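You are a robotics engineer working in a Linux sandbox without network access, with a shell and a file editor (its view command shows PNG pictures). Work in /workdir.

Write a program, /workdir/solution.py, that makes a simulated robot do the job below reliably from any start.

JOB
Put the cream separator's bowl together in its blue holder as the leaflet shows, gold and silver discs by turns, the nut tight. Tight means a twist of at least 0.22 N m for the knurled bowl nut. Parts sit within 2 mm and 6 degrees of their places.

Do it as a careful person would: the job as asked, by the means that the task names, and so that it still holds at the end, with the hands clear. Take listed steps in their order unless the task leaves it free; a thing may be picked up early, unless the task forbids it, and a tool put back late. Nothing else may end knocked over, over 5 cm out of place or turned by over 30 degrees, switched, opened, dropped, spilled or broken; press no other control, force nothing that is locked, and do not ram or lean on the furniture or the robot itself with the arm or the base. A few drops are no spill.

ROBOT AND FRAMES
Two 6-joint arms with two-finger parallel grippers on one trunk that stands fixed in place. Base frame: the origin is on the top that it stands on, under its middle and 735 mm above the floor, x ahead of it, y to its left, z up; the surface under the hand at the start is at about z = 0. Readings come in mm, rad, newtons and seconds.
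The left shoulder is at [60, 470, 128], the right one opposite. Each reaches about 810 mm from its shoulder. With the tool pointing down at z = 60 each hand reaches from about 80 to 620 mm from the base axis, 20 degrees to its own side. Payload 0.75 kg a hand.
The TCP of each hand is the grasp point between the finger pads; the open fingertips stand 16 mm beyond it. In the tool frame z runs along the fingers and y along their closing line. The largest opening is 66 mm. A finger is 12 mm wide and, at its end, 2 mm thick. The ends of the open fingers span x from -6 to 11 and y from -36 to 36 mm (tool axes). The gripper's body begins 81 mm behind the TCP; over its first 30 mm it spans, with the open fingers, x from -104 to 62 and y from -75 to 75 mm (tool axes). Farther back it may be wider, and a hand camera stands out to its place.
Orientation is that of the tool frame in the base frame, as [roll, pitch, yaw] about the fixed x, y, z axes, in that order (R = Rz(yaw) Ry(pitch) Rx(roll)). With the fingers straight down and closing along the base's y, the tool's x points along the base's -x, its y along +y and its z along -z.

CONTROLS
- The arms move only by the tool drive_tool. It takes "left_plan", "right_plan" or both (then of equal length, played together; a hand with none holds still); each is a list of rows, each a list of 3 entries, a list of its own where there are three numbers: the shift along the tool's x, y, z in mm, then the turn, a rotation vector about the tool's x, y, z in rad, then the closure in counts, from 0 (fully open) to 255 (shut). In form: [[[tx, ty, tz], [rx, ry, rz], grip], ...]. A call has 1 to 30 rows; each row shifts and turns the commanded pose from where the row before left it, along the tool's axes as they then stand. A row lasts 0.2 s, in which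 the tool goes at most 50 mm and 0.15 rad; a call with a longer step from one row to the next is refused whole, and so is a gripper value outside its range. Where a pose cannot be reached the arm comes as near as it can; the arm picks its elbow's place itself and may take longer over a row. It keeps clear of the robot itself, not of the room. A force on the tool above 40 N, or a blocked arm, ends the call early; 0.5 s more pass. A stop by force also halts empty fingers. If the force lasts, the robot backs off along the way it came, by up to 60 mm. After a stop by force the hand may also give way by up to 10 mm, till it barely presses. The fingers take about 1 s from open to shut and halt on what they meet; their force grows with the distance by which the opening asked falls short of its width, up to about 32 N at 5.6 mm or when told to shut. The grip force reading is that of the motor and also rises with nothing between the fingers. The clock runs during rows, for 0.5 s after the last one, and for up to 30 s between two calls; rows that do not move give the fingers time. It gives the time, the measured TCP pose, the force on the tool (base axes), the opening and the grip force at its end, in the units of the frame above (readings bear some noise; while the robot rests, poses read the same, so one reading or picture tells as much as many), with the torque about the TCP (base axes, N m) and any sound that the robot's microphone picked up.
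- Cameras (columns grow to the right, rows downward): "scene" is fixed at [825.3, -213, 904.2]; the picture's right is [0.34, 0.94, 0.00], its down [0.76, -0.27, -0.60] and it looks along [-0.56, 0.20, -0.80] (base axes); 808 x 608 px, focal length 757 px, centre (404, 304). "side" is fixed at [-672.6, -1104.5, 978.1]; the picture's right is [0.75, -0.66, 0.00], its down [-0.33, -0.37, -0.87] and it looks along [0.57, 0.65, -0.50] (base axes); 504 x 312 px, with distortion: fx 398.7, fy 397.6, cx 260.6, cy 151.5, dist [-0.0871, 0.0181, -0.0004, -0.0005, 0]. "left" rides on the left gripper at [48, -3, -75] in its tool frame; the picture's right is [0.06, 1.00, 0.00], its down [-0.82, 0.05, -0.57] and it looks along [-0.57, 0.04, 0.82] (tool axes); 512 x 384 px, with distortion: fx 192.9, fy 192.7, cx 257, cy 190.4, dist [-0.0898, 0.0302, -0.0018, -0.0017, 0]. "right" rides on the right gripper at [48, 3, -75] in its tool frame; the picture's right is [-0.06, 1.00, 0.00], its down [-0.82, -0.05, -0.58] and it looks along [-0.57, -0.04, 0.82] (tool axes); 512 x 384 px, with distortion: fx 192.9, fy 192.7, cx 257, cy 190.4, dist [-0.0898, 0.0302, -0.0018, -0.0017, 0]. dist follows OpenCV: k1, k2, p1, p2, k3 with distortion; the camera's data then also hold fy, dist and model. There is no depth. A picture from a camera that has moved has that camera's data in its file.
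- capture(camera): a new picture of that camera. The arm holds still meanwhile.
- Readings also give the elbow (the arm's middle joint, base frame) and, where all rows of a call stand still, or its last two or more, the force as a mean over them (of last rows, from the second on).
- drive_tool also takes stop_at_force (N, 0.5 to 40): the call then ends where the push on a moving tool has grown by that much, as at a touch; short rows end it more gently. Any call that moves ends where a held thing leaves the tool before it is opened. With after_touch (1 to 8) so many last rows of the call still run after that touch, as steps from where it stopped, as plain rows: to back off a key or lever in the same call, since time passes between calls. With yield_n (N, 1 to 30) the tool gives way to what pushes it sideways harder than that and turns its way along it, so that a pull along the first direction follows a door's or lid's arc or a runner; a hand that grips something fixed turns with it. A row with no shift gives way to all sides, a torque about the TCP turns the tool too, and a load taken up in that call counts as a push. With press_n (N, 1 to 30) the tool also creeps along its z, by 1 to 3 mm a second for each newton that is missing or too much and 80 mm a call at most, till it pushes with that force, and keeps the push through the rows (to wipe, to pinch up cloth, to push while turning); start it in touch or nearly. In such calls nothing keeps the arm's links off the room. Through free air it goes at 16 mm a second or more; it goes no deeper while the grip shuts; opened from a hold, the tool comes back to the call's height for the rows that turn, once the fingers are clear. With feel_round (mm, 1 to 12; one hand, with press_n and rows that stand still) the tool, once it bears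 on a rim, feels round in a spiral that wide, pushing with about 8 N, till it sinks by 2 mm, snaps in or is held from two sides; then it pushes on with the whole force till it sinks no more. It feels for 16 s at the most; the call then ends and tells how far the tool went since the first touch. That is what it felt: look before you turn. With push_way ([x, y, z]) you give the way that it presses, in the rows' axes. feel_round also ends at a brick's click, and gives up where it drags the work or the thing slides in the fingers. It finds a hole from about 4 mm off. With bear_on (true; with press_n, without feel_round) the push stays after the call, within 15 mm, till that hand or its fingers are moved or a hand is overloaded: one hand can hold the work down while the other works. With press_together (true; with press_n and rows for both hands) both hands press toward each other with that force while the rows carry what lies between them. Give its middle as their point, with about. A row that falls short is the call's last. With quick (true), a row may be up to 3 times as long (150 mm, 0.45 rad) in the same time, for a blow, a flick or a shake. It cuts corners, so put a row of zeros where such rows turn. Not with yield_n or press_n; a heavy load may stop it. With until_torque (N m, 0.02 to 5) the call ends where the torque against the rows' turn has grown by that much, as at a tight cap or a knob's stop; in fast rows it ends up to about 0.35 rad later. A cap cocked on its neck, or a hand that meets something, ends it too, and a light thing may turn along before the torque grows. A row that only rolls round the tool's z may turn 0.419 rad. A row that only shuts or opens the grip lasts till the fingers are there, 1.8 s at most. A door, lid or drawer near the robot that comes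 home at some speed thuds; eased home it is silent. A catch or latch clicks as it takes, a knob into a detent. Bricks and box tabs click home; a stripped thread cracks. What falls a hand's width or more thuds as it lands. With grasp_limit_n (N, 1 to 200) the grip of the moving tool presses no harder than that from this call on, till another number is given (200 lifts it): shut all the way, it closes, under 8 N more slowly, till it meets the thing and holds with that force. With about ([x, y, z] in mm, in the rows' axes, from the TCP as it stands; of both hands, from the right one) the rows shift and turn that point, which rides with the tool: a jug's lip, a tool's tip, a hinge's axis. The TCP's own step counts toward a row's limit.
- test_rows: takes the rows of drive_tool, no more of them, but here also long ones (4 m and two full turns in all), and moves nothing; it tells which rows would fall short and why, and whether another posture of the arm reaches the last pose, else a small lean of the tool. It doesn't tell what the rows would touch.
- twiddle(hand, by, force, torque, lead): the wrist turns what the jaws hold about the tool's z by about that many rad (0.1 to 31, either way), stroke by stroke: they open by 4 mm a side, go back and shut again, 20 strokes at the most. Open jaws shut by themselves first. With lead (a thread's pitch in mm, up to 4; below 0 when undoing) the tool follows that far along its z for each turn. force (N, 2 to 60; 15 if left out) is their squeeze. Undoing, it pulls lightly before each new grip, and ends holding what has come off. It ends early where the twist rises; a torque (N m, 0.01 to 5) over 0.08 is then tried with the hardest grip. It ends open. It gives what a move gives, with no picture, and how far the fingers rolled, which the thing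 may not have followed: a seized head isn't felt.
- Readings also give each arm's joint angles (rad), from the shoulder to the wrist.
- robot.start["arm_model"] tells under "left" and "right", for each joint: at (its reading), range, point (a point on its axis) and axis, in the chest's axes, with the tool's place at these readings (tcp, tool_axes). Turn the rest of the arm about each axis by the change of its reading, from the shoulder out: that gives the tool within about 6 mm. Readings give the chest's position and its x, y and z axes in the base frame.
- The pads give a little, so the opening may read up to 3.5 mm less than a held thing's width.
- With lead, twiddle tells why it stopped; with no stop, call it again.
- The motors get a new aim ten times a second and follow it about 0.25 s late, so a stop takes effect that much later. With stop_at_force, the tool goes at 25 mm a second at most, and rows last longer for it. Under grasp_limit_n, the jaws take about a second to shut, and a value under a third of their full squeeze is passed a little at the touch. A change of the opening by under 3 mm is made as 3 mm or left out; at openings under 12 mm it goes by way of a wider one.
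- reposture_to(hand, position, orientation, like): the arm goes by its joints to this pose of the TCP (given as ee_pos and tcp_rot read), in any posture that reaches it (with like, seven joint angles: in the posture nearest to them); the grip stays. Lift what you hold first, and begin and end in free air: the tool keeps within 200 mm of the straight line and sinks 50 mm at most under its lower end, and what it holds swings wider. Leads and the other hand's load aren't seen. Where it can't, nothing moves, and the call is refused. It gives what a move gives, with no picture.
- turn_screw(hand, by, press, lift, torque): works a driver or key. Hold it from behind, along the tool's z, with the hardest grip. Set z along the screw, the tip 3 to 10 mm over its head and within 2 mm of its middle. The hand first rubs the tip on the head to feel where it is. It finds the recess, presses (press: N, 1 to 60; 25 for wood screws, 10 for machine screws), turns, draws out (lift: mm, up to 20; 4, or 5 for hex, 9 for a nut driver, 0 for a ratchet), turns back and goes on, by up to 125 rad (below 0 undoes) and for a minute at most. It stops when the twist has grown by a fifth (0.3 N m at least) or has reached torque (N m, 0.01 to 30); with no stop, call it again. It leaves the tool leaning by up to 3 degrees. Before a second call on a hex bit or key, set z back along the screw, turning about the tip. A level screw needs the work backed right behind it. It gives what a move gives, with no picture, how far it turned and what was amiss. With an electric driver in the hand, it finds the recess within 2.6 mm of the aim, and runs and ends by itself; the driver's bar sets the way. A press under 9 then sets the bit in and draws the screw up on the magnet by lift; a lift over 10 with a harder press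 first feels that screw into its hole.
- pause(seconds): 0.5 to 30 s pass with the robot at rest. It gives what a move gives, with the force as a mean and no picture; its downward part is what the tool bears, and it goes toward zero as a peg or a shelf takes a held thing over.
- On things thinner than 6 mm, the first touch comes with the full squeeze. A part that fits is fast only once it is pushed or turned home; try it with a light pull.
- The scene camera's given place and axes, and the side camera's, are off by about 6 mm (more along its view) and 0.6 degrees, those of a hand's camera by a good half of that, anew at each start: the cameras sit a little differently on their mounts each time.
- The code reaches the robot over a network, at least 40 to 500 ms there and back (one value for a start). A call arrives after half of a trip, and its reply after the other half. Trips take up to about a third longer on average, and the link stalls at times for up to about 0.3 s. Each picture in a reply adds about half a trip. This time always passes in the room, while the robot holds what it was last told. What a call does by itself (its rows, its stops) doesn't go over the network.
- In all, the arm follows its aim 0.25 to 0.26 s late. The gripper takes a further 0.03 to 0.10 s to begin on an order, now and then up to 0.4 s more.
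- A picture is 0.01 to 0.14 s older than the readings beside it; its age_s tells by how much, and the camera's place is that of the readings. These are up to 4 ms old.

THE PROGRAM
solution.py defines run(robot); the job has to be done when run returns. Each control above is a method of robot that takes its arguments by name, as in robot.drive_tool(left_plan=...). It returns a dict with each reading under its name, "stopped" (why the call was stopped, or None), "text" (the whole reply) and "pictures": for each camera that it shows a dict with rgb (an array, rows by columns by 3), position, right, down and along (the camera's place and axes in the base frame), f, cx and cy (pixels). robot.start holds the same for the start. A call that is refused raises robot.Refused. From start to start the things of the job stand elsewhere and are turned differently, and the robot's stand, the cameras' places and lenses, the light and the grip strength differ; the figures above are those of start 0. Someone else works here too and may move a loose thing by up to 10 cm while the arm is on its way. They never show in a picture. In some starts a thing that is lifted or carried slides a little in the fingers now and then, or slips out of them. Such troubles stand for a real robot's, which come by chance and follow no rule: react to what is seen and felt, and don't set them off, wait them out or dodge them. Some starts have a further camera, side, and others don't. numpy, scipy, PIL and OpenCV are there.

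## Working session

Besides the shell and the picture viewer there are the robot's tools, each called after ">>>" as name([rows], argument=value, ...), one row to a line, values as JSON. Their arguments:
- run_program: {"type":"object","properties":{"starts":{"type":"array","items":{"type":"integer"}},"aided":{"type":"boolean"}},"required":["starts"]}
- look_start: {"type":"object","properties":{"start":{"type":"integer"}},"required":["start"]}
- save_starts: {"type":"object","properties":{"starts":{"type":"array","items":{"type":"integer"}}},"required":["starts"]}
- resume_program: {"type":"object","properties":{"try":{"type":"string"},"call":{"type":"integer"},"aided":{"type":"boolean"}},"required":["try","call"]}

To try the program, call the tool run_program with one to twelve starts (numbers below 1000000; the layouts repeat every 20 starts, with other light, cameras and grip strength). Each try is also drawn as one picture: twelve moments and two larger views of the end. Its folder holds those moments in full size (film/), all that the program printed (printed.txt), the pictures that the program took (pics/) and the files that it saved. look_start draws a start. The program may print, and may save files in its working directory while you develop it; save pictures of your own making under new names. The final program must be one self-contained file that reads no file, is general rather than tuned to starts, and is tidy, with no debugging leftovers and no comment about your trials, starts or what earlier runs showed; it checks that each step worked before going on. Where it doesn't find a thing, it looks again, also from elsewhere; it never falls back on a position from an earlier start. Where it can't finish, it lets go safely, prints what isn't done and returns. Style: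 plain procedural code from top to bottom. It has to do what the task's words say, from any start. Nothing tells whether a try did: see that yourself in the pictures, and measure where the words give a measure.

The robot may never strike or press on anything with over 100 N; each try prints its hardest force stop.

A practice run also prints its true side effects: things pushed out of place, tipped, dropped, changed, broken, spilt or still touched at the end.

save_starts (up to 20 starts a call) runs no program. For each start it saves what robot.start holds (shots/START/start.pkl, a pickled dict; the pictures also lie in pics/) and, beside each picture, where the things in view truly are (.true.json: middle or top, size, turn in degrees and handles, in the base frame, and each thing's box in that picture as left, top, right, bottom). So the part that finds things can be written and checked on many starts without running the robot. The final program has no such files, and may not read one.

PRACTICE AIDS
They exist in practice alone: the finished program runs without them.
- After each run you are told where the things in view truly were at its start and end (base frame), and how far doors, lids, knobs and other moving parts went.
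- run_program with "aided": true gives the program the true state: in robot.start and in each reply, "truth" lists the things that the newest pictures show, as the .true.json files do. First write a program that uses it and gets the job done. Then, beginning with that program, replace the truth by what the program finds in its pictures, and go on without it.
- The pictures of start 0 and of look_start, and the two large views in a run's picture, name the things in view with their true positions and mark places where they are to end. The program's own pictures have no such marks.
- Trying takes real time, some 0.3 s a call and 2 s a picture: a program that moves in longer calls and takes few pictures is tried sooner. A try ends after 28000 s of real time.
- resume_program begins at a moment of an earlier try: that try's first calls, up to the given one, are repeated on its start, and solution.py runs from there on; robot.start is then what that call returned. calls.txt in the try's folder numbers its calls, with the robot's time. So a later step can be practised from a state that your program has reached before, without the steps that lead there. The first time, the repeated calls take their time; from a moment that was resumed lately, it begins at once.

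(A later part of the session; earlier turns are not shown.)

```bash
cd /workdir; cat dev/parts/e_find.py
```

```text
# ---------------------------------------------------------------- finding parts

def best_match(pics, kind, near, frames, things=()):
    """The one of these poses at which the part matches the pictures best, and its score. All are near one pose."""
    totals, counts = 0, 20
    for pic in pics:
        eye = pic["pose"][:3, 3]
        total, count = scan(pic, unhidden(part_edges(kind, near, eye), near, eye, things), frames, 1.2)
        totals, counts = totals + total, counts + count
    scores = totals / np.maximum(counts, 0.8 * counts.max())
    return frames[scores.argmax()], scores.max()


def fit_part(pics, kind, guess, things, shift, lean, reaches=(4, 3, 2, 2, 1.5, 1.5)):
    """Fits a part that is expected within about this shift and lean of the guess."""
    middle = pose(carry(guess, height_of(kind) / 2 * UP))
    spread = np.r_[np.ones(3) * shift, np.ones(3) * lean]

    def placed(u):
        return middle @ twist(u * spread) @ inv(middle) @ guess

    def edges_seen(frame, eye):
        return unhidden(part_edges(kind, frame, eye), frame, eye, things)

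    u, _, support, count = fit(pics, edges_seen, placed, np.zeros(6), reaches)
    return placed(u), support if count > 30 else 0.0


def colour_of(pics, kind, frame, things):
    """How red and how yellow a part's upper face is, against the grey of the board."""
    (r0, z0), (r1, z1) = (PROFILES[kind][k] for k in (FACES[kind] if lean_of(frame) < UPSIDE_DOWN else (0, 1)))
    face = np.vstack([circle(r0 + t * (r1 - r0), z0 + t * (z1 - z0)) for t in (0.35, 0.65)])
    board = np.c_[grid(span(140, 20), span(430, 20)) + BOARD_MIDDLE, np.full(15 * 43, BOARD_TOP)]
    tints = []
    for pic in pics:
        eye, logs = pic["pose"][:3, 3], []
        for points in (carry(frame, unhidden(face, frame, eye, things + [(kind, frame)])[:, :3]), board):
            pixels, _, clear = in_picture(pic, carry(inv(pic["pose"]), points), UP)
            if clear.sum() > 8:
                logs.append(np.log(sample(pic["rgb"], pixels[clear]) + 10.0))
        if len(logs) == 2:
            tints.append(np.median(-np.diff(logs[0]), axis=0) - np.median(-np.diff(logs[1]), axis=0))
    if not tints:
        return None
    red, yellow = np.median(tints, axis=0)
    return red, yellow


def name_of(pics, kind, frame, things):
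    """What a part of this shape is called, by its colour; None if no part has that colour."""
    colour = colour_of(pics, kind, frame, things)
    if colour is None:
        return None
    red, yellow = colour
    shade = "blue" if red < -0.2 else "red" if red > 0.25 + yellow / 2 else "gold" if yellow > 0.3 else "silver"
    return NAMES.get((kind, shade))


def in_the_open(places, things):
    """Which places lie on or beside the board, but not in the holder or in one of the things."""
    free = np.all(np.abs(places[:, :2] - BOARD_MIDDLE) < BOARD_HALF + 130, axis=1)
    free &= np.any(np.abs(places[:, :2]) > HOLDER_BLOCKS[-1][:2], axis=1)
    free &= (places[:, 0] < LEAFLET_FOOT - 15) | (np.abs(places[:, 1]) > LEAFLET_HALF - 50)
    for kind, frame in things:
        free &= norm(places[:, :2] - frame[:2, 3], axis=1) > radius_of(kind)
    return free


def likely_places(pic, kind, marks, things):
    """Where one picture may show these circles of an upright part: the match and the part's place."""
    edges = np.vstack([circle(*PROFILES[kind][k])[::2] for k in marks])
    pixels, top = 2 * np.argwhere(pic["clear"][::2, ::2])[:, ::-1], edges[:, 2].max()
    places = np.vstack([on_plane(pic, pixels, height + top) - top * UP
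                        for height in STANDING_HEIGHTS.get(kind, (BOARD_TOP,))])
    places = places[in_the_open(places, things) & (norm(places - pic["pose"][:3, 3], axis=1) < 440)]
    if not len(places):
        return []
    totals, counts = scan(pic, edges, shifted(np.eye(4), places), 1.0)
    scores, best = totals / np.maximum(counts, 0.8 * len(edges)), []
    while len(best) < (9 if kind == "disc" else 4) and scores.max() > 0.3:
        best.append((scores.max(), places[scores.argmax()], top))
        scores[norm(places[:, :2] - best[-1][1][:2], axis=1) < 20] = -1
    return best


def best_views(pics, point):
    showing = [pic for pic in pics if in_picture(pic, carry(inv(pic["pose"]), point[None]), UP)[2][0]]
    return sorted(showing, key=lambda pic: norm(pic["pose"][:3, 3] - point))[:3]


def likely_lean(pics, kind, place, pivot):
    """The pose of a part that stands here and may lean about a point at this height on its axis."""
    middle = pose(place + pivot * UP)
    leans = grid(span(0.36, 0.06), span(0.36, 0.06), [0.0])
    leans = np.array([middle @ pose(np.zeros(3), turn(lean)) @ pose(-pivot * UP) for lean in leans])
    frames = np.vstack([pose(drop * UP) @ leans for drop in (0, -4, -9)])
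    scores = sum(scan(pic, part_edges(kind, pose(place), pic["pose"][:3, 3]), frames, 1.5)[0] for pic in pics)
    return frames[np.argmax(scores)]


def middle_of(kind, frame):
    return carry(frame, height_of(kind) / 2 * UP)


def can_rest(kind, frame, things):
    """Whether a part can be at this pose: not sunk into the floor, not high over it, and not inside another thing."""
    points, middle = carry(frame, skin(kind)), middle_of(kind, frame)
    apart = all(norm((middle - middle_of(other, place))[:2]) > radius_of(other) + 0.6 * radius_of(kind)
                for other, place in things)
    return apart and floor_gap(points) > -5 and points[:, 2].min() < 35


def confirm(views, kind, guesses, things):
    """A list of the one part that is found near the best of these guesses, or an empty list."""
    frame, support = max((fit_part(views, kind, guess, things, 5.0, 0.06) for guess in guesses),
                         key=lambda result: result[1])
    name = name_of(views, kind, frame, things)
    support -= 0.12 / len(views) + 0.2 * min(lean_of(frame), 0.25)
    if name and support > 0.5 and can_rest(kind, frame, things):
        return [{"name": name, "kind": kind, "frame": frame, "support": support, "seated": False}]
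    return []


def standing_parts(pics, kind, things):
    """Fits of an upright part of this shape, wherever the pictures may show one besides the things."""
    places = [found for pic in pics for marks in MARKS[kind] for found in likely_places(pic, kind, marks, things)]
    tried, fits = [], []
    for _, place, pivot in sorted(places, key=lambda found: -found[0]):
        views = best_views(pics, place + pivot * UP)
        if views and all(norm(place + pivot * UP - other) > 4 for other in tried):
            tried.append(place + pivot * UP)
            fits += confirm(views, kind, [pose(place), likely_lean(views, kind, place, pivot)], things)
    return fits


def toppled_poses(kind):
    """The poses in which a toppled part lies on a floor at the origin."""
    size, frames = max(radius_of(kind), height_of(kind) / 2), []
    for lean in TOPPLED_LEANS[kind]:
        for way in np.linspace(0, 2 * np.pi, 1 + int(1.1 * size * np.sin(lean)), endpoint=False):
            frame = pose(np.zeros(3), turn(way * UP) @ turn([0, lean, 0]))
            frames.append(pose(-np.r_[middle_of(kind, frame)[:2], carry(frame, skin(kind))[:, 2].min()]) @ frame)
    return frames


def toppled_parts(pics, kind, things, near, distance):
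    """Fits of a toppled part of this shape, sought tile by tile outward from a place till one is clear."""
    tiles = np.r_[near[:2], 0] + grid(span(distance, 66), span(distance, 66), [0.0])
    tiles = tiles[np.all(np.abs(tiles[:, :2] - BOARD_MIDDLE) < BOARD_HALF + 160, axis=1)]
    shifts, poses, fits = grid(span(35, 3), span(35, 3), [0.0]), toppled_poses(kind), []
    for tile in sorted(tiles, key=lambda tile: norm(tile[:2] - near[:2])):
        views, places = best_views(pics, tile + 25 * UP), tile + shifts
        places = places[in_the_open(places, things)]
        if views and len(places):
            places[:, 2] = floor_under(places)
            matches = [best_match(views[:2], kind, pose(tile) @ frame, shifted(frame, places)) for frame in poses]
            for frame, _ in sorted(matches, key=lambda match: -match[1])[:4]:
                fits += confirm(views, kind, [frame], things)
        if any(part["support"] > CLEAR_FIT for part in fits):
            break
    return fits


def missing_names(cell, kind):
    missing = [name for name, _ in STEPS if KINDS[name] == kind]
    for part in cell["parts"]:
        if part["name"] in missing:
            missing.remove(part["name"])
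    return missing


def take_stock(cell, pics, kind, near=None, distance=0.0):
    """Adds what the pictures show of this shape to the list of parts, up to the number that the bowl has.

    Given a place and a distance from it, toppled parts are sought there too.
    """
    if not missing_names(cell, kind):
        return
    fits, added = standing_parts(pics, kind, things_in(cell)), []
    if distance and all(part["support"] < CLEAR_FIT for part in fits):
        fits += toppled_parts(pics, kind, things_in(cell), near, distance)
    for part in sorted(fits, key=lambda part: -part["support"]):
        middle = middle_of(kind, part["frame"])[:2]
        if all(norm(middle - other) > 35 for other in added):
            added.append(middle)
            if part["name"] in missing_names(cell, kind):
                cell["parts"].append(part)


def upright(frame):
    return pose(frame[:3, 3], turn_between(frame[:3, 2], UP) @ frame[:3, :3])


def plainest(fits):
    """The first of these fits that is about as good as the best."""
    best = max(support for _, support in fits)
    return next(result for result in fits if result[1] > best - 0.04)


def measure(cell, part, pics, shift):
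    """Measures a standing part anew. Gives False if it is not there."""
    kind, things, guess = part["kind"], things_in(cell, part), part["frame"]
    reaches = (8, 6, 4, 3, 2, 1.5, 1.5) if shift > 2 else (3, 2, 1.5, 1.5)
    shifts = grid(span(2.5 * shift, 1.2), span(2.5 * shift, 1.2), [0.0])
    moved, _ = best_match(pics, kind, guess, shifted(guess, shifts), things)
    loose = plainest([fit_part(pics, kind, guess, things, shift, 0.08, reaches),
                      fit_part(pics, kind, moved, things, shift, 0.08)])
    fits = [fit_part(pics, kind, upright(start), things, shift, 0.001, reaches) for start in (guess, loose[0])]
    frame, support = plainest(fits + [loose])
    part["support"] = support
    if support < 0.55:
        return False
    part["frame"] = frame
    return True
```

```bash
cd /workdir; cat dev/parts/f_grip.py
```

```text
# ---------------------------------------------------------------- keeping track of parts

def other_arm(cell, arm):
    return next(other for other in cell["arms"] if other is not arm)


def loose_parts(cell, name):
    return [part for part in cell["parts"] if part["name"] == name and not part["seated"]]


def forget(cell, part, why):
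    """Notes that a part has gone from where it was, and gives the trouble to be raised."""
    cell["parts"] = [other for other in cell["parts"] if other is not part]
    cell["lost"].append(part)
    return Trouble(f"the {part['name']} {why}")


def look_round(cell, place):
    """Pictures of the surroundings of a place, from several sides."""
    arm = min(cell["arms"], key=lambda arm: norm(shoulder_of(arm)[:2] - place[:2]))
    rest(cell, other_arm(cell, arm))
    pics = []
    for roll, back in [(0.0, 90), (0.8, 30), (0.0, -30), (-0.8, 30)]:
        heading = heading_to(arm, place) + roll
        x, y, _ = place - turn(heading * UP) @ [back, 0, 0]
        travel(cell, arm, within_reach(arm, pose([np.clip(x, -150, 130), y, 200], hand_axes(heading, 0.0))))
        pics.append(look(cell, arm))
    return pics


def seek(cell, name):
    """The nearest loose part of this name. Looks for parts that have gone, and farther afield if need be."""
    while cell["lost"]:
        part = cell["lost"].pop()
        place = middle_of(part["kind"], part["frame"])
        take_stock(cell, look_round(cell, place), part["kind"], place, 140.0)
    for places in 2 * SURVEYS:
        for arm in cell["arms"]:
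            if not loose_parts(cell, name):
                rest(cell, other_arm(cell, arm))
                place = np.array([0, 280 * np.sign(shoulder_of(arm)[1])])
                take_stock(cell, survey(cell, arm, places), KINDS[name], place, 280.0)
    if not loose_parts(cell, name):
        raise Failure(f"no {name} was found")
    return min(loose_parts(cell, name), key=lambda part: norm(part["frame"][:2, 3]))


# ---------------------------------------------------------------- choosing a grip

def grip_of(kind, frame):
    return UPSIDE_DOWN_GRIPS.get(kind, GRIPS[kind]) if lean_of(frame) > UPSIDE_DOWN else GRIPS[kind]


def grip_pose(grip, frame, heading, tilt):
    """The hand's pose for a grip of a part at this frame; heading and tilt are reckoned in the part's axes."""
    height, _, pad_x, pad_z, _ = grip
    if frame[2, 3] < BOARD_TOP + 5:
        height = max(height, FINGERTIP - pad_z - 1)
    axes = frame[:3, :3] @ hand_axes(heading, tilt)
    return pose(carry(frame, height * UP) - axes @ [pad_x, 0, pad_z], axes)


def way_out(frame):
    """The direction in which a part is lifted."""
    return frame[:3, 2] if lean_of(frame) < TOPPLED else UP


def hover_height(kind):
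    return max(45.0, height_of(kind) - GRIPS[kind][0] + 30)


def strain(arm, hands):
    """A cost for how nearly these poses stretch the arm out; infinite if one is out of reach."""
    postures = [posture_for(arm, hand) for hand in hands]
    if any(q is None for q in postures):
        return np.inf
    return max(3 * max(0, 1.0 - q[2]) ** 2 + 3 * max(0, 0.5 - abs(q[4])) for q in postures)


def seat_strain(arm, kind, tilt):
    top = pose((SOCKET_TOP - FOOT_HEIGHT + ENTRIES[kind][0] + (15 if kind == "nut" else 40)) * UP)
    rolls = (-0.8, 0.8) if kind == "spindle" else (0.0,)
    return strain(arm, [grip_pose(GRIPS[kind], top, heading_to(arm, np.zeros(3)) + roll, tilt) for roll in rolls])


def upright_arm(cell):
    """The arm that best reaches the bowl with its fingers straight down."""
    return min(cell["arms"], key=lambda arm: seat_strain(arm, "nut", 0.0))


def ways_to_grip(part, frame, choices):
    """From choices of (cost, arm, tilt), the (cost, arm, heading, tilt) that suit the way a part lies."""
    on_rails = part["kind"] == "ring" and frame[2, 3] > BOARD_TOP + 5 and norm(frame[:2, 3] - FIXTURES[1][:2]) < 25
    for cost, arm, tilt in choices:
        ahead = heading_to(arm, frame[:3, 3])
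        for heading in [np.pi / 2, -np.pi / 2] if on_rails else np.arange(-16, 16) * np.pi / 16:
            axes = frame[:3, :3] @ hand_axes(heading, tilt)
            slant = abs(axes[2, 1]) if lean_of(frame) > TOPPLED else 0.0
            if cost < np.inf and slant < 0.3 and axes[2, 2] < -0.5:
                yield cost + slant + 0.1 * abs(wrapped(heading_of(axes) - ahead)), arm, heading, tilt


def best_grip(cell, part, frame, choices):
    """The best way to take a part at this frame, from choices of (cost, arm, tilt): arm, heading and tilt."""
    kind, points, toppled = part["kind"], obstacles(cell, part), lean_of(frame) > TOPPLED
    least, best = np.inf, None
    for cost, arm, heading, tilt in sorted(ways_to_grip(part, frame, choices), key=lambda way: way[0]):
        hand = grip_pose(grip_of(kind, frame), frame, heading, tilt)
        hands = [pose(share * hover_height(kind) * way_out(frame)) @ hand for share in (0, 0.5, 1)]
        if cost >= least or toppled and floor_gap(hand_corners(hand, FULL_OPENING)) < 1.5:
            continue
        room = min(room_for(one, FULL_OPENING, points) for one in hands)
        cost += 0.1 * max(0, 12 - room) + strain(arm, hands[::2]) if room > 3.5 else np.inf
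        if cost < least and (not toppled or route(arm, hands[-1])):
            least, best = cost, (arm, heading, tilt)
    return best


def plan_grip(cell, part, frame):
    """A grip with which the same arm can also set the part on."""
    tilts = np.arange(0, MOST_TILTS.get(part["kind"], 0.65), 0.08)
    return best_grip(cell, part, frame, [(tilt + seat_strain(arm, part["kind"], tilt), arm, tilt)
                                         for arm in cell["arms"] for tilt in tilts])


def any_grip(cell, part):
    """A grip with which the part can be put elsewhere, as nearly upright as may be."""
    tilts = span(np.pi, 0.08) if lean_of(part["frame"]) > TOPPLED else np.arange(0, 0.65, 0.08)
    choices = [(2 * abs(tilt) + 0.3 * (tilt < 0), arm, tilt) for arm in cell["arms"] for tilt in tilts]
    return best_grip(cell, part, part["frame"], choices)


# ---------------------------------------------------------------- taking parts

def fit_in_hand(pic, hand, part, width, things):
    """Fits the held part, which may have slid or swung between the pads. The ring is squashed by them."""
    kind = part["kind"]
    squash = np.diag([1, (width + PAD_GIVE) / (2 * radius_of(kind)) if kind == "ring" else 1, 1, 1])
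    guess = hand @ part["in hand"] @ squash
    fits = [fit_part([pic], kind, guess, things, 0.4, 0.008, (3, 2, 1.5, 1.5)),
            fit_part([pic], kind, guess, things, 3.0, 0.1, (8, 6, 4, 3, 2, 1.5, 1.5))]
    if plainest(fits)[1] < 0.7:
        pads = hand @ pose([part["grip"][2], 0, part["grip"][3]])
        for swing in span(0.2 if kind == "ring" else 1.2, 0.2):
            swung = pads @ pose(np.zeros(3), turn([0, swing, 0])) @ inv(pads) @ guess
            frames = shifted(swung, grid(span(10, 1.5), [0.0], span(18, 1.5)) @ hand[:3, :3].T)
            totals, _ = scan(pic, part_edges(kind, swung, pic["pose"][:3, 3]), frames, 1.5)
            frame, support = fit_part([pic], kind, frames[totals.argmax()], things, 2.0, 0.1)
            fits.append((frame, support - 0.08 - 0.1 * abs(swing)))
    frame, support = plainest(fits)
    return frame @ inv(squash), support


def check_hold(cell, arm):
    """Looks, and measures how the held part sits in the hand."""
    part, pic = arm["held"], look(cell, arm)
    hand = pic["pose"] @ inv(arm["lens"])
    frame, support = fit_in_hand(pic, hand, part, arm["width"], things_in(cell, part))
    change = twist_of(inv(hand) @ frame @ inv(part["in hand"]))
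    if support < 0.75 or norm(change[:3]) > 1: note("hold", part["name"], support, change, arm["width"])
    if support > 0.5:
        part["frame"], part["in hand"] = frame, inv(hand) @ frame


def pick_up(cell, part, arm, heading, tilt):
    kind, up = part["kind"], way_out(part["frame"])
    height, width, _, _, squeeze = part["grip"] = grip_of(kind, part["frame"])

    def over(distance):
        return pose(distance * up) @ grip_pose(part["grip"], part["frame"], heading, tilt)

    def way():
        return over(0)[:3, 3] - hand_at(arm)[:3, 3]

    rest(cell, other_arm(cell, arm))
    travel(cell, arm, over(hover_height(kind)))
    pics = [look(cell, arm)]
    if not measure(cell, part, pics, 5.0):
        raise forget(cell, part, "is not where it was")
    for last_try in (False, False, True):
        move(cell, arm, over(hover_height(kind) - 22), 8.0)
        pics.append(look(cell, arm))
        if not measure(cell, part, [pics[0], pics[-1]], 1.5):
            raise forget(cell, part, "is not where it was")
        note("pick", part["name"], arm["name"], heading, tilt, part["frame"][:3, 3], lean_of(part["frame"]))
        sink(cell, arm, way, up, 4.0)
        if norm(way()) > 5:
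            raise forget(cell, part, "could not be reached")
        if kind != "disc" or last_try:
            break
        # A finger that meets a disc too early levers it off its peg, so the aim is checked with the fingers near.
        open_to(cell, arm, width + 8)
        note("  near", way() @ hand_at(arm)[:3, :3])
        if abs(way() @ hand_at(arm)[:3, 1]) < 1.6 and norm(way()) < 3.6:
            break
        open_to(cell, arm, FULL_OPENING)
        move(cell, arm, over(hover_height(kind) - 10), 8.0)
    note("  at", way())
    open_to(cell, arm, 0.0, grasp_limit_n=squeeze)
    in_hand = inv(hand_at(arm)) @ part["frame"] @ pose(np.zeros(3), turn(heading * UP))
    part["in hand"] = pose([0, -carry(in_hand, height * UP)[1], 0]) @ in_hand
    arm["held"] = part
    move(cell, arm, pose(25 * up) @ hand_at(arm), 5.0)
    check_hold(cell, arm)


def hand_for(part, frame, heading, pitch=1e-6):
    """The hand's pose that holds the part at this frame, turned about its axis by steps of pitch to the heading."""
    swing = wrapped(heading - heading_of(frame @ inv(part["in hand"])))
    return frame @ pose(np.zeros(3), turn((swing - wrapped(swing, pitch)) * UP)) @ inv(part["in hand"])


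def way_to(arm, frame):
    """How far the mouth of the held part's bore is from where this frame has it."""
    mouth = MOUTHS.get(arm["held"]["kind"], 0.0) * UP
    return carry(frame, mouth) - carry(hand_at(arm) @ arm["held"]["in hand"], mouth)


def stand_back(cell, arm):
    open_to(cell, arm, FULL_OPENING)
    move(cell, arm, within_reach(arm, raised(hand_at(arm), 25)), 6.0)


def let_go(cell, arm):
    part = arm["held"]
    part["frame"] = hand_at(arm) @ part["in hand"]
    arm["held"] = None
    stand_back(cell, arm)


def free_spots(cell, part, points):
    """The spots on the board where a part has room, first those between the arms."""
    middle = np.array([-115, np.mean([shoulder_of(arm)[1] for arm in cell["arms"]]), BOARD_TOP])
    radius = radius_of(part["kind"])
    for spot in sorted(middle + grid(np.arange(0, 230, 15.0), span(360, 20), [0.0]), key=lambda s: norm(s - middle)):
        on_board = np.all(np.abs(spot[:2] - BOARD_MIDDLE) < BOARD_HALF - radius - 5)
        beside_holder = np.any(np.abs(spot[:2]) > HOLDER_BLOCKS[0][:2])
        if on_board and beside_holder and norm(points[:, :2] - spot[:2], axis=1).min() > radius + 18:
            yield spot


def grounded(part, hand):
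    """The pose to which the hand can be lowered with its part, and how far the part falls from there."""
    gap = floor_gap(carry(hand @ part["in hand"], skin(part["kind"])))
    descent = min(gap, floor_gap(hand_corners(hand, FULL_OPENING)) - 2)
    return raised(hand, -descent), gap - descent


def leaning_over(part, spot, heading, lean):
    """A pose of the hand that has the part over a spot, and leaning by so much to spare the hand a tilt."""
    hand = hand_for(part, pose(spot), heading)
    hand = hand @ pose(np.zeros(3), turn([0, -np.sign(part["in hand"][0, 2]) * lean, 0]))
    return pose(spot - middle_of(part["kind"], hand @ part["in hand"])) @ hand


def plan_release(cell, arm):
    """The hand's pose for putting the held part down where it can be taken up again to be set on.

    A part that cannot be held upright there is let go so near upright that it tips that way by itself.
    Failing that it is put down upside down, where there is room for a better grip.
    """
    part = arm["held"]
    points = obstacles(cell, part)
    for lean in (0.0, 0.35, 0.7, 0.9, 1.05, 1.16, np.pi):
        for spot in free_spots(cell, part, points):
            ways = []
            for roll in (0, 0.5, -0.5, 1, -1, 1.5, -1.5):
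                hand, fall = grounded(part, leaning_over(part, spot, heading_to(arm, spot) + roll, lean))
                hands = [raised(hand, height) for height in (0, 30, 60)]
                if fall < 28 and hand[2, 2] < -0.2 and min(room_for(one, FULL_OPENING, points) for one in hands) > 8:
                    ways.append((strain(arm, hands) + 0.1 * abs(roll), hand))
            cost, hand = min(ways, key=lambda way: way[0], default=(np.inf, None))
            if cost < np.inf and plan_grip(cell, part, pose(spot)) and route(arm, raised(hand, 30)):
                return hand
    raise Trouble(f"there is no room to put the {part['name']} down")


def put_down(cell, arm):
    """Puts the held part on a free spot of the board, planning anew if it swings in the fingers on the way."""
    part = arm["held"]
    for _ in range(3):
        hand = plan_release(cell, arm)
        axis = (hand @ part["in hand"])[:3, 2]
        note("put", hand[:3, 3], heading_of(hand), np.arccos(-hand[2, 2]), np.arccos(axis[2]))
        travel(cell, arm, raised(hand, 30))
        check_hold(cell, arm)
        if part["frame"][:3, 2] @ axis > np.cos(0.12):
            break
    goal = grounded(part, pose(hand[:3, 3], hand_at(arm)[:3, :3]))[0]
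    sink(cell, arm, lambda: goal[:3, 3] - hand_at(arm)[:3, 3], UP, 4.0, 2.0)
    let_go(cell, arm)
    if lean_of(part["frame"]) > 0.15:
        forget(cell, part, "has tipped")
    part["frame"] = upright(pose([0, 0, BOARD_TOP - part["frame"][2, 3]]) @ part["frame"])


def fetch(cell, name):
    """Takes a part up, and gives the arm that holds it.

    If no arm can both take it and set it on, it is first put elsewhere, or a part that stands in the way is.
    """
    for _ in range(6):
        part = seek(cell, name)
        grip = plan_grip(cell, part, part["frame"])
        if grip:
            pick_up(cell, part, *grip)
            return grip[0]
        near = [(norm((other["frame"] - part["frame"])[:2, 3]), other) for other in cell["parts"]]
        near = [other for distance, other in sorted(near, key=lambda one: one[0]) if distance < 130]
        grips = ((other, any_grip(cell, other)) for other in near if not other["seated"])
        other, grip = next((one for one in grips if one[1]), (None, None))
        if not grip:
            break
        pick_up(cell, other, *grip)
        put_down(cell, grip[0])
    raise forget(cell, part, "is out of reach")
```

```bash
cd /workdir; cat dev/parts/g_fit.py dev/parts/z_dev.py; cat dev/inject.py dev/full.py dev/build.sh dev/wrap.py
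```

```text
# ---------------------------------------------------------------- the spindle's square foot

def foot_edges(frame, eye):
    corners = FOOT_HALF * np.array([[1, 1, 0], [-1, 1, 0], [-1, -1, 0], [1, -1, 0]])
    outlines = [(FOOT_HALF - FOOT_CHAMFER, 0.0), (FOOT_HALF, FOOT_CHAMFER), (FOOT_HALF, FOOT_HEIGHT)]
    edges = np.vstack([line(corner + FOOT_CHAMFER * UP, corner + FOOT_HEIGHT * UP, 1.0) for corner in corners]
                      + [rectangle(half, half, height, 1.5) for half, height in outlines])
    points, eye = edges[:, :3] - (FOOT_CHAMFER + 0.05) * UP, carry(inv(frame), eye) - FOOT_CHAMFER * UP
    return edges[~block_hides((FOOT_HALF, FOOT_HALF, FOOT_HEIGHT), points, eye)]


def show_part(cell, arm, roll):
    """Holds the part up, its underside leaning toward the other hand, and gives that hand's picture of it."""
    part, other = arm["held"], other_arm(cell, arm)
    place = np.array([-70, (shoulder_of(arm)[1] + shoulder_of(other)[1]) / 2, 205])
    heading = heading_to(other, place)
    frame = pose(place, turn(turn(heading * UP) @ [0, 0.55, 0]))
    travel(cell, arm, within_reach(arm, hand_for(part, frame, heading_to(arm, place) + roll)))
    check_hold(cell, arm)
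    axes = hand_axes(heading, 0.68)
    eye = part["frame"][:3, 3] - turn(heading * UP) @ [145, 0, 25]
    travel(cell, other, pose(eye - axes @ other["lens"][:3, 3], axes))
    pic = look(cell, other)
    move(cell, other, pose(turn(heading * UP) @ [-70, 0, 0]) @ hand_at(other))
    return pic


def foot_turn(pic, guess):
    """How the spindle's foot is turned in this picture, and how well the picture bears that out."""
    frame, _ = fit_part([pic], "spindle", guess, [], 3.0, 0.01, (8, 6, 4, 3, 2, 1.5, 1.5))
    turns, spread = span(np.pi / 4, 0.02), np.array([0.8, 0.8, 0.8, 0.005, 0.005, 0.1])
    frames = [frame @ pose(np.zeros(3), turn(angle * UP)) for angle in turns]
    best = np.argmax([scan(pic, foot_edges(one, pic["pose"][:3, 3]), one[None], 0.5)[0][0] for one in frames])
    u, _, support, _ = fit([pic], foot_edges, lambda v: frames[best] @ twist(v * spread), np.zeros(6), (3, 2, 1.5, 1))
    return turns[best] + u[5] * spread[5], support


def find_foot(cell, arm):
    """Finds how the held spindle's square foot is turned, from two views that agree."""
    part, found = arm["held"], []
    for roll in (-0.3, 0.3, 0.0, 0.6, -0.6):
        angle, support = foot_turn(show_part(cell, arm, roll), part["frame"])
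        note("foot", angle, support)
        if support > 0.4:
            miss = min([wrapped(other - angle, np.pi / 2) for other in found], key=abs, default=np.inf)
            if abs(miss) < 0.06:
                part["in hand"] = part["in hand"] @ pose(np.zeros(3), turn((angle + miss / 2) * UP))
                return
            found.append(angle)
    raise Trouble("the spindle's foot could not be made out")


# ---------------------------------------------------------------- setting parts on

def lower(cell, arm, height, stride, slack):
    """Lowers the held part along the bowl's axis, and gives the height that it has come to."""
    goal = raised(cell["axis"], height)
    sink(cell, arm, lambda: way_to(arm, goal), UP, stride, slack)
    note("  down", height, way_to(arm, goal), lean_of(hand_at(arm) @ arm["held"]["in hand"]))
    return height - way_to(arm, goal)[2]


def line_up(cell, arm, roll, pitch=1e-6):
    """Brings the held part upright onto the bowl's axis, to just over the place where it meets its fit."""
    part, axis = arm["held"], cell["axis"]
    near, entry = ENTRIES[part["kind"]]
    heading = heading_to(arm, axis[:3, 3]) + roll
    rest(cell, other_arm(cell, arm))
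    travel(cell, arm, within_reach(arm, hand_for(part, raised(axis, near + 40), heading, pitch)))
    check_hold(cell, arm)
    move(cell, arm, hand_for(part, raised(axis, near + 20), heading, pitch), 6.0)
    check_hold(cell, arm)
    lower(cell, arm, entry + 9, 6.0, 0.3)
    check_hold(cell, arm)
    if lean_of(part["frame"]) > (0.12 if part["kind"] == "ring" else 0.05):
        raise Trouble(f"the {part['name']} has slid in the fingers")
    lower(cell, arm, entry + 1, 2.0, 0.2)


def set_on(cell, arm, seat):
    """Lowers the held part to its seat. The ring is let go where the fingertips come near the flange."""
    part = arm["held"]
    kind, entry = part["kind"], ENTRIES[part["kind"]][1]
    if kind == "spindle":
        find_foot(cell, arm)
    if hand_corners(hand_for(part, raised(cell["axis"], seat), 0.0), FULL_OPENING)[:, 2].min() < SOCKET_TOP - 4:
        raise Trouble(f"the {part['name']} has swung too far in the fingers")
    line_up(cell, arm, 0.0, np.pi / 2 if kind == "spindle" else 1e-6)
    lowest = seat + (3.5 if kind == "ring" else 0.5)
    if lower(cell, arm, max(lowest, entry - 8), 3.0, 0.5) > entry - 3:
        raise Trouble(f"the {part['name']} did not go on")
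    lower(cell, arm, lowest, 5.0, 0.8)


def spread_ring(cell, arm):
    """Pushes a ring that has caught on the spindle's step off it, by opening the fingers inside it, crosswise."""
    rest(cell, other_arm(cell, arm))
    for roll in (-np.pi / 4, np.pi / 4):
        axes = hand_axes(heading_to(arm, np.zeros(3)) + roll, 0.0)
        goal = pose(carry(cell["axis"], SPINDLE_STEP * UP) - axes @ [2.5, 0, FINGERTIP], axes)
        if arm["width"] > 50:
            travel(cell, arm, raised(goal, 95))
        open_to(cell, arm, 28.0)
        for height in (50, 18):
            move(cell, arm, raised(goal, height), 8.0)
            look(cell, arm)
        sink(cell, arm, lambda: (raised(goal, -1.5) - hand_at(arm))[:3, 3], UP, 2.5)
        note("spread", (goal - hand_at(arm))[:3, 3])
        open_to(cell, arm, 47.0)
        move(cell, arm, raised(hand_at(arm), 30), 6.0)
    open_to(cell, arm, FULL_OPENING)


def sits_at(cell, part, pics, height):
    """Whether the pictures show this part, by shape and colour, upright on the axis at this height."""
    kind, place = part["kind"], raised(cell["axis"], height)
    part["frame"] = place
    found = measure(cell, part, [red_only(pic) for pic in pics] if kind == "ring" else pics, 3.0)
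    miss = carry(part["frame"], GRIPS[kind][0] * UP) - carry(place, GRIPS[kind][0] * UP)
    name = name_of(pics, kind, part["frame"], things_in(cell, part))
    note("sits", found, name, miss, lean_of(part["frame"]), part.get("support"))
    upright_there = norm(miss[:2]) < 3 and -3 < miss[2] < 2 and lean_of(part["frame"]) < (0.08 if kind == "nut" else 0.05)
    return found and part["support"] > 0.6 and name == part["name"] and upright_there


def find_on_axis(cell, part, pics, lowest):
    """Looks for a part that has stuck on its way down."""
    kind, pivot = part["kind"], pose(MOUTHS.get(part["kind"], 0.0) * UP)
    leans = [pivot @ pose(np.zeros(3), turn(lean)) @ inv(pivot) for lean in grid(span(0.4, 0.08), span(0.4, 0.08), [0])]
    tries = []
    for height in np.arange(lowest, ENTRIES[kind][0] + 12, 2.5):
        place = raised(cell["axis"], height)
        scans = [scan(pic, part_edges(kind, place, pic["pose"][:3, 3]), place @ leans, 1.5) for pic in pics]
        totals, counts = np.sum(scans, axis=0)
        scores = totals / (counts + 20)
        tries.append((scores.max(), place @ leans[scores.argmax()]))
    for _, frame in sorted(tries, key=lambda one: -one[0])[:4]:
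        part["frame"] = frame
        if measure(cell, part, pics, 3.0) and name_of(pics, kind, part["frame"], things_in(cell, part)) == part["name"]:
            return True
    return False


def check_seat(cell, arm, part, height):
    """Sees that a part sits where it belongs, from more sides if the first picture leaves a doubt."""
    if not sits_at(cell, part, [look(cell, arm)], height):
        if part["kind"] == "ring" and part["support"] > 0.6:
            raise Trouble("the ring is not on its seat")
        pics = study_holder(cell, arm, max(0, height + height_of(part["kind"]) - 70))
        if not sits_at(cell, part, pics, height):
            if find_on_axis(cell, part, pics, height):
                raise Trouble(f"the {part['name']} is not on its seat")
            raise forget(cell, part, "is not on the bowl")
    if part["kind"] == "spindle":
        cell["axis"] = pose(np.r_[part["frame"][:2, 3] / 2, cell["axis"][2, 3]])
    part["frame"], part["seated"] = raised(cell["axis"], height), True
    truth(cell)


# ---------------------------------------------------------------- the nut

def roll(cell, arm, angle, step, **options):
    """Turns the hand about its fingers, clockwise from above. Gives the last reply."""
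    count = 1 + int(abs(angle) / step)
    return play(cell, arm, [[[0, 0, 0], [0, 0, angle / count], arm["grip"]]] * count, **options)


def start_nut(cell, arm):
    """Sets the held nut on the spindle's tip and turns it onto the thread."""
    if abs(arm["held"]["in hand"][2, 2]) < np.cos(0.07) or norm(carry(arm["held"]["in hand"], 11 * UP)[:2]) > 3.5:
        put_down(cell, arm)
        raise Trouble("the nut sat askew in the fingers")
    line_up(cell, arm, STROKE / 2)
    if lower(cell, arm, THREAD_START - 5, 2.0, 0.5) > THREAD_START + 3:
        raise Trouble("the nut did not go on")
    roll(cell, arm, STROKE, 0.18, until_torque=SNUG_TWIST)


def reach_for_nut(cell, arm, nut, seat):
    """Winds the wrist back and brings the open fingers round the nut on its thread."""
    place = raised(cell["axis"], seat)
    goal = grip_pose(GRIPS["nut"], raised(place, NUT_RISE), heading_to(arm, place[:3, 3]) + STROKE / 2, 0.0)
    goal[:2, 3] += NUT_OFFSET * turn(heading_of(goal) * UP)[:2, 0]
    if norm(goal[:3, 3] - hand_at(arm)[:3, 3]) < 14:
        roll(cell, arm, wrapped(heading_of(hand_at(arm)) - heading_to(arm, place[:3, 3])) - STROKE / 2, 0.4)
    else:
        move(cell, arm, raised(goal, 18), 8.0)
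    for _ in range(4):
        if not measure(cell, nut, [look(cell, arm)], 3.0) or norm(nut["frame"][:2, 3] - place[:2, 3]) > 4:
            raise Trouble("the nut was not seen on its thread")
        aim = (goal + (nut["frame"] - place) / 2)[:3, 3]
        leeway = 3.5 + max(0, aim[2] - goal[2, 3])
        if hand_at(arm)[2, 3] > aim[2] + leeway:
            sink(cell, arm, lambda: aim - hand_at(arm)[:3, 3], UP, 3.0)
        way = aim - hand_at(arm)[:3, 3]
        note("nut", nut["frame"][:3, 3] - place[:3, 3], way, np.arccos(-hand_at(arm)[2, 2]))
        if norm(way[:2]) < 2.2 and abs(way[2]) < leeway:
            return
        move(cell, arm, raised(goal, 18), 8.0)
    raise Trouble("the fingers did not come round the nut")


def grip_nut(cell, arm):
    open_to(cell, arm, 0.0, grasp_limit_n=200)
    if abs(arm["width"] - GRIPS["nut"][1]) > 3:
        raise Trouble("the fingers missed the nut")


def twist_after_step(cell, arm):
    return roll(cell, arm, 0.059, 0.03)[arm["name"] + "_moment"][2]


def pull_tight(cell, arm):
    """Turns the snug nut on in small steps, and gives the twist that it has taken beyond the wrist's friction."""
    friction = np.mean([twist_after_step(cell, arm) for _ in range(3)][1:])
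    grip_nut(cell, arm)
    twists, width = [0.0], arm["width"]
    while len(twists) < 16:
        twists.append(twist_after_step(cell, arm) - friction)
        slipping = twists[-1] < max(twists) - 0.15 or abs(arm["width"] - width) > 1
        if slipping or np.mean(twists[-2:]) > AIMED_TWIST:
            break
    note("twists", friction, np.array(twists), cell["robot"].log[-1][2][arm["name"] + "_finger_force"])
    return np.convolve(twists, [0.5, 0.5]).max()


def tighten(cell, nut, seat):
    """Runs the nut down stroke by stroke and pulls it tight."""
    arm, snug = upright_arm(cell), False
    for _ in range(24):
        twist_taken = 0.0
        try:
            reach_for_nut(cell, arm, nut, seat)
            if snug and abs(nut["frame"][2, 3] - cell["axis"][2, 3] - seat) < 2:
                twist_taken, snug = pull_tight(cell, arm), False
            else:
                grip_nut(cell, arm)
                snug = bool(roll(cell, arm, STROKE, 0.18, until_torque=SNUG_TWIST)["stopped"])
            open_to(cell, arm, NUT_CLEARANCE)
        except Trouble as trouble:
            print(f"Trying again: {trouble}.")
            stand_back(cell, arm)
        if twist_taken > TIGHT_TWIST + 0.05:
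            stand_back(cell, arm)
            check_seat(cell, arm, nut, seat)
            return twist_taken
    raise Trouble("the nut did not come tight")


# ---------------------------------------------------------------- the job

def start_afresh(cell, arm):
    """Puts down what the hand holds, so that it can be gripped anew; else opens the empty hand."""
    try:
        if arm["held"]:
            put_down(cell, arm)
    except Trouble as trouble:
        print(f"Trying again: {trouble}.")
    if arm["grip"] and not arm["held"]:
        open_to(cell, arm, FULL_OPENING)


def deliver(cell, arm, seat):
    """Sets the held part on and lets go. One that slips out over the bowl may have fallen into its place."""
    part = arm["held"]
    try:
        if part["name"] == "nut":
            start_nut(cell, arm)
        else:
            set_on(cell, arm, seat)
        let_go(cell, arm)
    except Trouble:
        if arm["held"] or norm(part["frame"][:2, 3]) > 25:
            raise
        cell["parts"].append(cell["lost"].pop())
        stand_back(cell, arm)


def add_part(cell, name, seat):
    """One step of the leaflet, tried again where something goes amiss. Gives the part."""
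    for _ in range(7):
        holder = next((arm for arm in cell["arms"] if arm["held"]), None)
        try:
            part = holder["held"] if holder else seek(cell, name)
            if name == "ring" and not holder and norm(part["frame"][:2, 3]) < 11:
                arm = upright_arm(cell)
                spread_ring(cell, arm)
            else:
                arm = holder or fetch(cell, name)
                part = arm["held"]
                deliver(cell, arm, seat)
            check_seat(cell, arm, part, THREAD_START - 1.5 if name == "nut" else seat)
            return part
        except Trouble as trouble:
            print(f"Trying again: {trouble}.")
        for arm in cell["arms"]:
            if holder or not arm["held"]:
                start_afresh(cell, arm)
    raise Trouble(f"the {name} could not be set on")


def get_ready(cell):
    """Calibrates both arms and finds the parts."""
    for arm in cell["arms"]:
        get_bearings(cell, arm)
    sides = []
    for arm in cell["arms"]:
        rest(cell, other_arm(cell, arm))
        pics = study_holder(cell, arm, 0.0) + survey(cell, arm, SURVEYS[0])
        sides.append([dict(pic, pose=camera_at(arm, pic["q"], arm["errors"])) for pic in pics])
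    for kind in MARKS:
        for pics in sides if "disc" in kind else sides[::-1]:
            take_stock(cell, pics, kind)
    note([(p['name'],p['frame'][:3,3].round().tolist(),round(float(p['support']),2)) for p in cell['parts'] if p['support']<.8], len(cell["parts"]))


def stand_clear(cell):
    """Puts down whatever a hand still holds, and takes both hands away."""
    for arm in sorted(cell["arms"], key=lambda arm: norm(hand_at(arm)[:2, 3])):
        try:
            if arm["held"]:
                put_down(cell, arm)
            if arm["grip"]:
                open_to(cell, arm, FULL_OPENING)
            if arm["sights"]:
                rest(cell, arm)
        except (Trouble, cell["robot"].Refused) as trouble:
            print(f"The {arm['name']} hand is not clear: {trouble}.")


def run(robot):
    cell = {"robot": robot, "arms": [make_arm(robot.start, name) for name in ("left", "right")],
            "axis": pose((SOCKET_TOP - FOOT_HEIGHT) * UP), "parts": [], "lost": []}
    to_do = [f"set the {name} on" for name, _ in STEPS] + ["tighten the nut"]
    try:
        get_ready(cell)
        for name, seat in STEPS:
            checkpoint(cell, name)
            part = add_part(cell, name, seat)
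            to_do.pop(0)
        checkpoint(cell, "tighten")
        print(f"The bowl is together, and its nut has taken {tighten(cell, part, seat):.2f} N m.")
    except (Failure, robot.Refused) as trouble:
        print(f"Stopped: {trouble}. Not done: {', '.join(to_do)}.")
    stand_clear(cell)


def note(*a):
    print(*[np.round(x, 3) if isinstance(x, (float, np.ndarray)) else x for x in a])


def keep(name, what):
    import pickle
    pickle.dump(what, open(name + ".pkl", "wb"))


def truth(cell):
    robot=cell['robot']
    if not robot.log[0][2].get('truth'): return
    H=cell.setdefault('H',np.array(([t['centre'] for t in robot.log[0][2]['truth'] if 'holder' in t['name']] or [[0,0,0]])[0])*[1,1,0])
    T=[l[2]['truth'] for l in robot.log if l[2].get('truth')][-1]
    T=sorted([t for t in T if 'separ' not in t['name'] and norm((np.array(t['centre'])-H)[:2])<60],key=lambda t:t['foot_top_z'][0])
    print('   TRUE #%d'%(len(robot.log)-1),' '.join('%s(%d,%d) %d-%d t%d'%(t['name'].split()[-2][:3]+t['name'].split()[-1][:3],*(np.array(t['centre'])-H)[:2],*t['foot_top_z'],t['tilt']) for t in T))


def checkpoint(cell, name):
    n=len(cell['robot'].log)-1;k=cell['k']=cell.get('k',-1)+1
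    keep('cell%d'%k,({a:b for a,b in cell.items() if a!='robot'},n));print('=====',k,name,'#',n)
"""Full job with deliberate drops (aided runs only)."""
import sys; sys.path.insert(0,'/workdir/dev')
import wrap,core
from core import *
P={'spindle':.6,'ring':.3,'distributor':.6,'disc':.35,'top disc':.8,'hood':.8,'nut':.8}
def body(robot):
    rng=np.random.default_rng(int(abs(robot.start['left_ee_pos'][0]*1000+robot.start['right_ee_pos'][1]*77)))
    H=np.array([t['centre'] for t in robot.start['truth'] if 'holder' in t['name']][0])*[1,1,0]
    plain=core.deliver;done=set();stock=core.take_stock
    def deliver(cell,arm,seat):
        part=arm['held'];kind=part['kind']
        if cell['k'] not in done and rng.random()<P[kind]:
            hand=hand_at(arm);lean=rng.uniform(.5,.9) if 'disc' not in kind else rng.uniform(0,.6)
            for _ in range(30):
                a=rng.uniform(0,6.3);axes=turn(lean*np.array([np.cos(a),np.sin(a),0]))@hand[:3,:3]
                goal=pose(hand[:3,3]+np.r_[rng.uniform(-35,35,2),rng.uniform(30,90)],axes)
                if goal[2,2]<-.5 and room_for(goal,66,obstacles(cell,part))>15 and path_through(arm,[raised(hand,30),goal]):
                    drive(cell,arm,path_through(arm,[raised(hand,30),goal]),15.);f=hand_at(arm)@part['in hand']
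                    for g in(0,255): robot.drive_tool(**{arm['name']+'_plan':[[[0,0,0],[0,0,0],g]]*3})
                    T=robot.capture(camera='scene')['truth']
                    T=sorted(T,key=lambda t:norm((np.array(t['centre'])-H-f[:3,3])[:2])+(0 if t['tilt']>25 else 40))[:2]
                    print('DROP',part['name'],f[:3,3].round(),'->',[(t['name'].split()[-2:],(np.array(t['centre'])-H).round().astype(int).tolist(),t['tilt']) for t in T]);break
        done.add(cell['k']);plain(cell,arm,seat)
    def take_stock(cell,pics,kind,near=None,distance=0.):
        n=len(cell['parts']);things=things_in(cell);stock(cell,pics,kind,near,distance)
        if distance:
            k=cell['s']=cell.get('s',0)+1;T=[l[2]['truth'] for l in robot.log if l[2].get('truth')][-1]
            keep('stock%d'%k,([{a:b for a,b in p.items() if a not in('maps','tones')} for p in pics],kind,things,near,[dict(t,centre=np.array(t['centre'])-H) for t in T]))
            print('STOCK',k,kind,near.round(),[(p['name'],middle_of(kind,p['frame']).round().tolist(),round(np.degrees(lean_of(p['frame']))),round(float(p['support']),2)) for p in cell['parts'][n:]])
    core.deliver=deliver;core.take_stock=take_stock
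    try: core.run(robot)
    finally: core.deliver=plain;core.take_stock=stock
def run(robot): wrap.main(robot,body)
import sys; sys.path.insert(0,'/workdir/dev')
import wrap,core
def run(robot): wrap.main(robot,core.run)
cat /workdir/dev/parts/[a-z]_*.py > /workdir/dev/core.py
"""Development wrapper: records every call, silences stdout."""
import sys,pickle,time,traceback,copy
sys.path.insert(0,'/workdir/dev')
import numpy as np
np.set_printoptions(precision=2,suppress=True,linewidth=200)
def strip(r):
    r=dict(r)
    if r.get('pictures'): r['pictures']={c:{k:v for k,v in p.items() if k!='rgb'} for c,p in r['pictures'].items()}
    return r
class Rec:
    def __init__(s,robot): s._r=robot;s.start=robot.start;s.Refused=robot.Refused;s.log=[('start',{},strip(robot.start))]
    def __getattr__(s,name):
        f=getattr(s._r,name)
        def call(**kw):
            try: r=f(**kw)
            except s.Refused as e: s.log.append((name,kw,{'refused':str(e)}));print('REFUSED',e);raise
            s.log.append((name,kw,strip(r)))
            if r.get('stopped'):print('#%d STOPPED'%(len(s.log)-1),r['stopped'])
            if name!='capture':
                for line in r['text'].split('\n'):
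                    if 'sound' in line.lower() or 'heard' in line.lower():print('#%d'%(len(s.log)-1),line)
            return r
        return call
def main(robot,body):
    out=sys.stdout;sys.stdout=open('out.txt','w',buffering=1);rec=Rec(robot);t=time.process_time();msg=None
    try: msg=body(rec)
    except Exception: traceback.print_exc(file=sys.stdout);msg='EXC '+traceback.format_exc().split('\n')[-2]
    pickle.dump(rec.log,open('log.pkl','wb'));sys.stdout.close();sys.stdout=out
    print(msg,'calls',len(rec.log),'cpu %.0f'%(time.process_time()-t))
```

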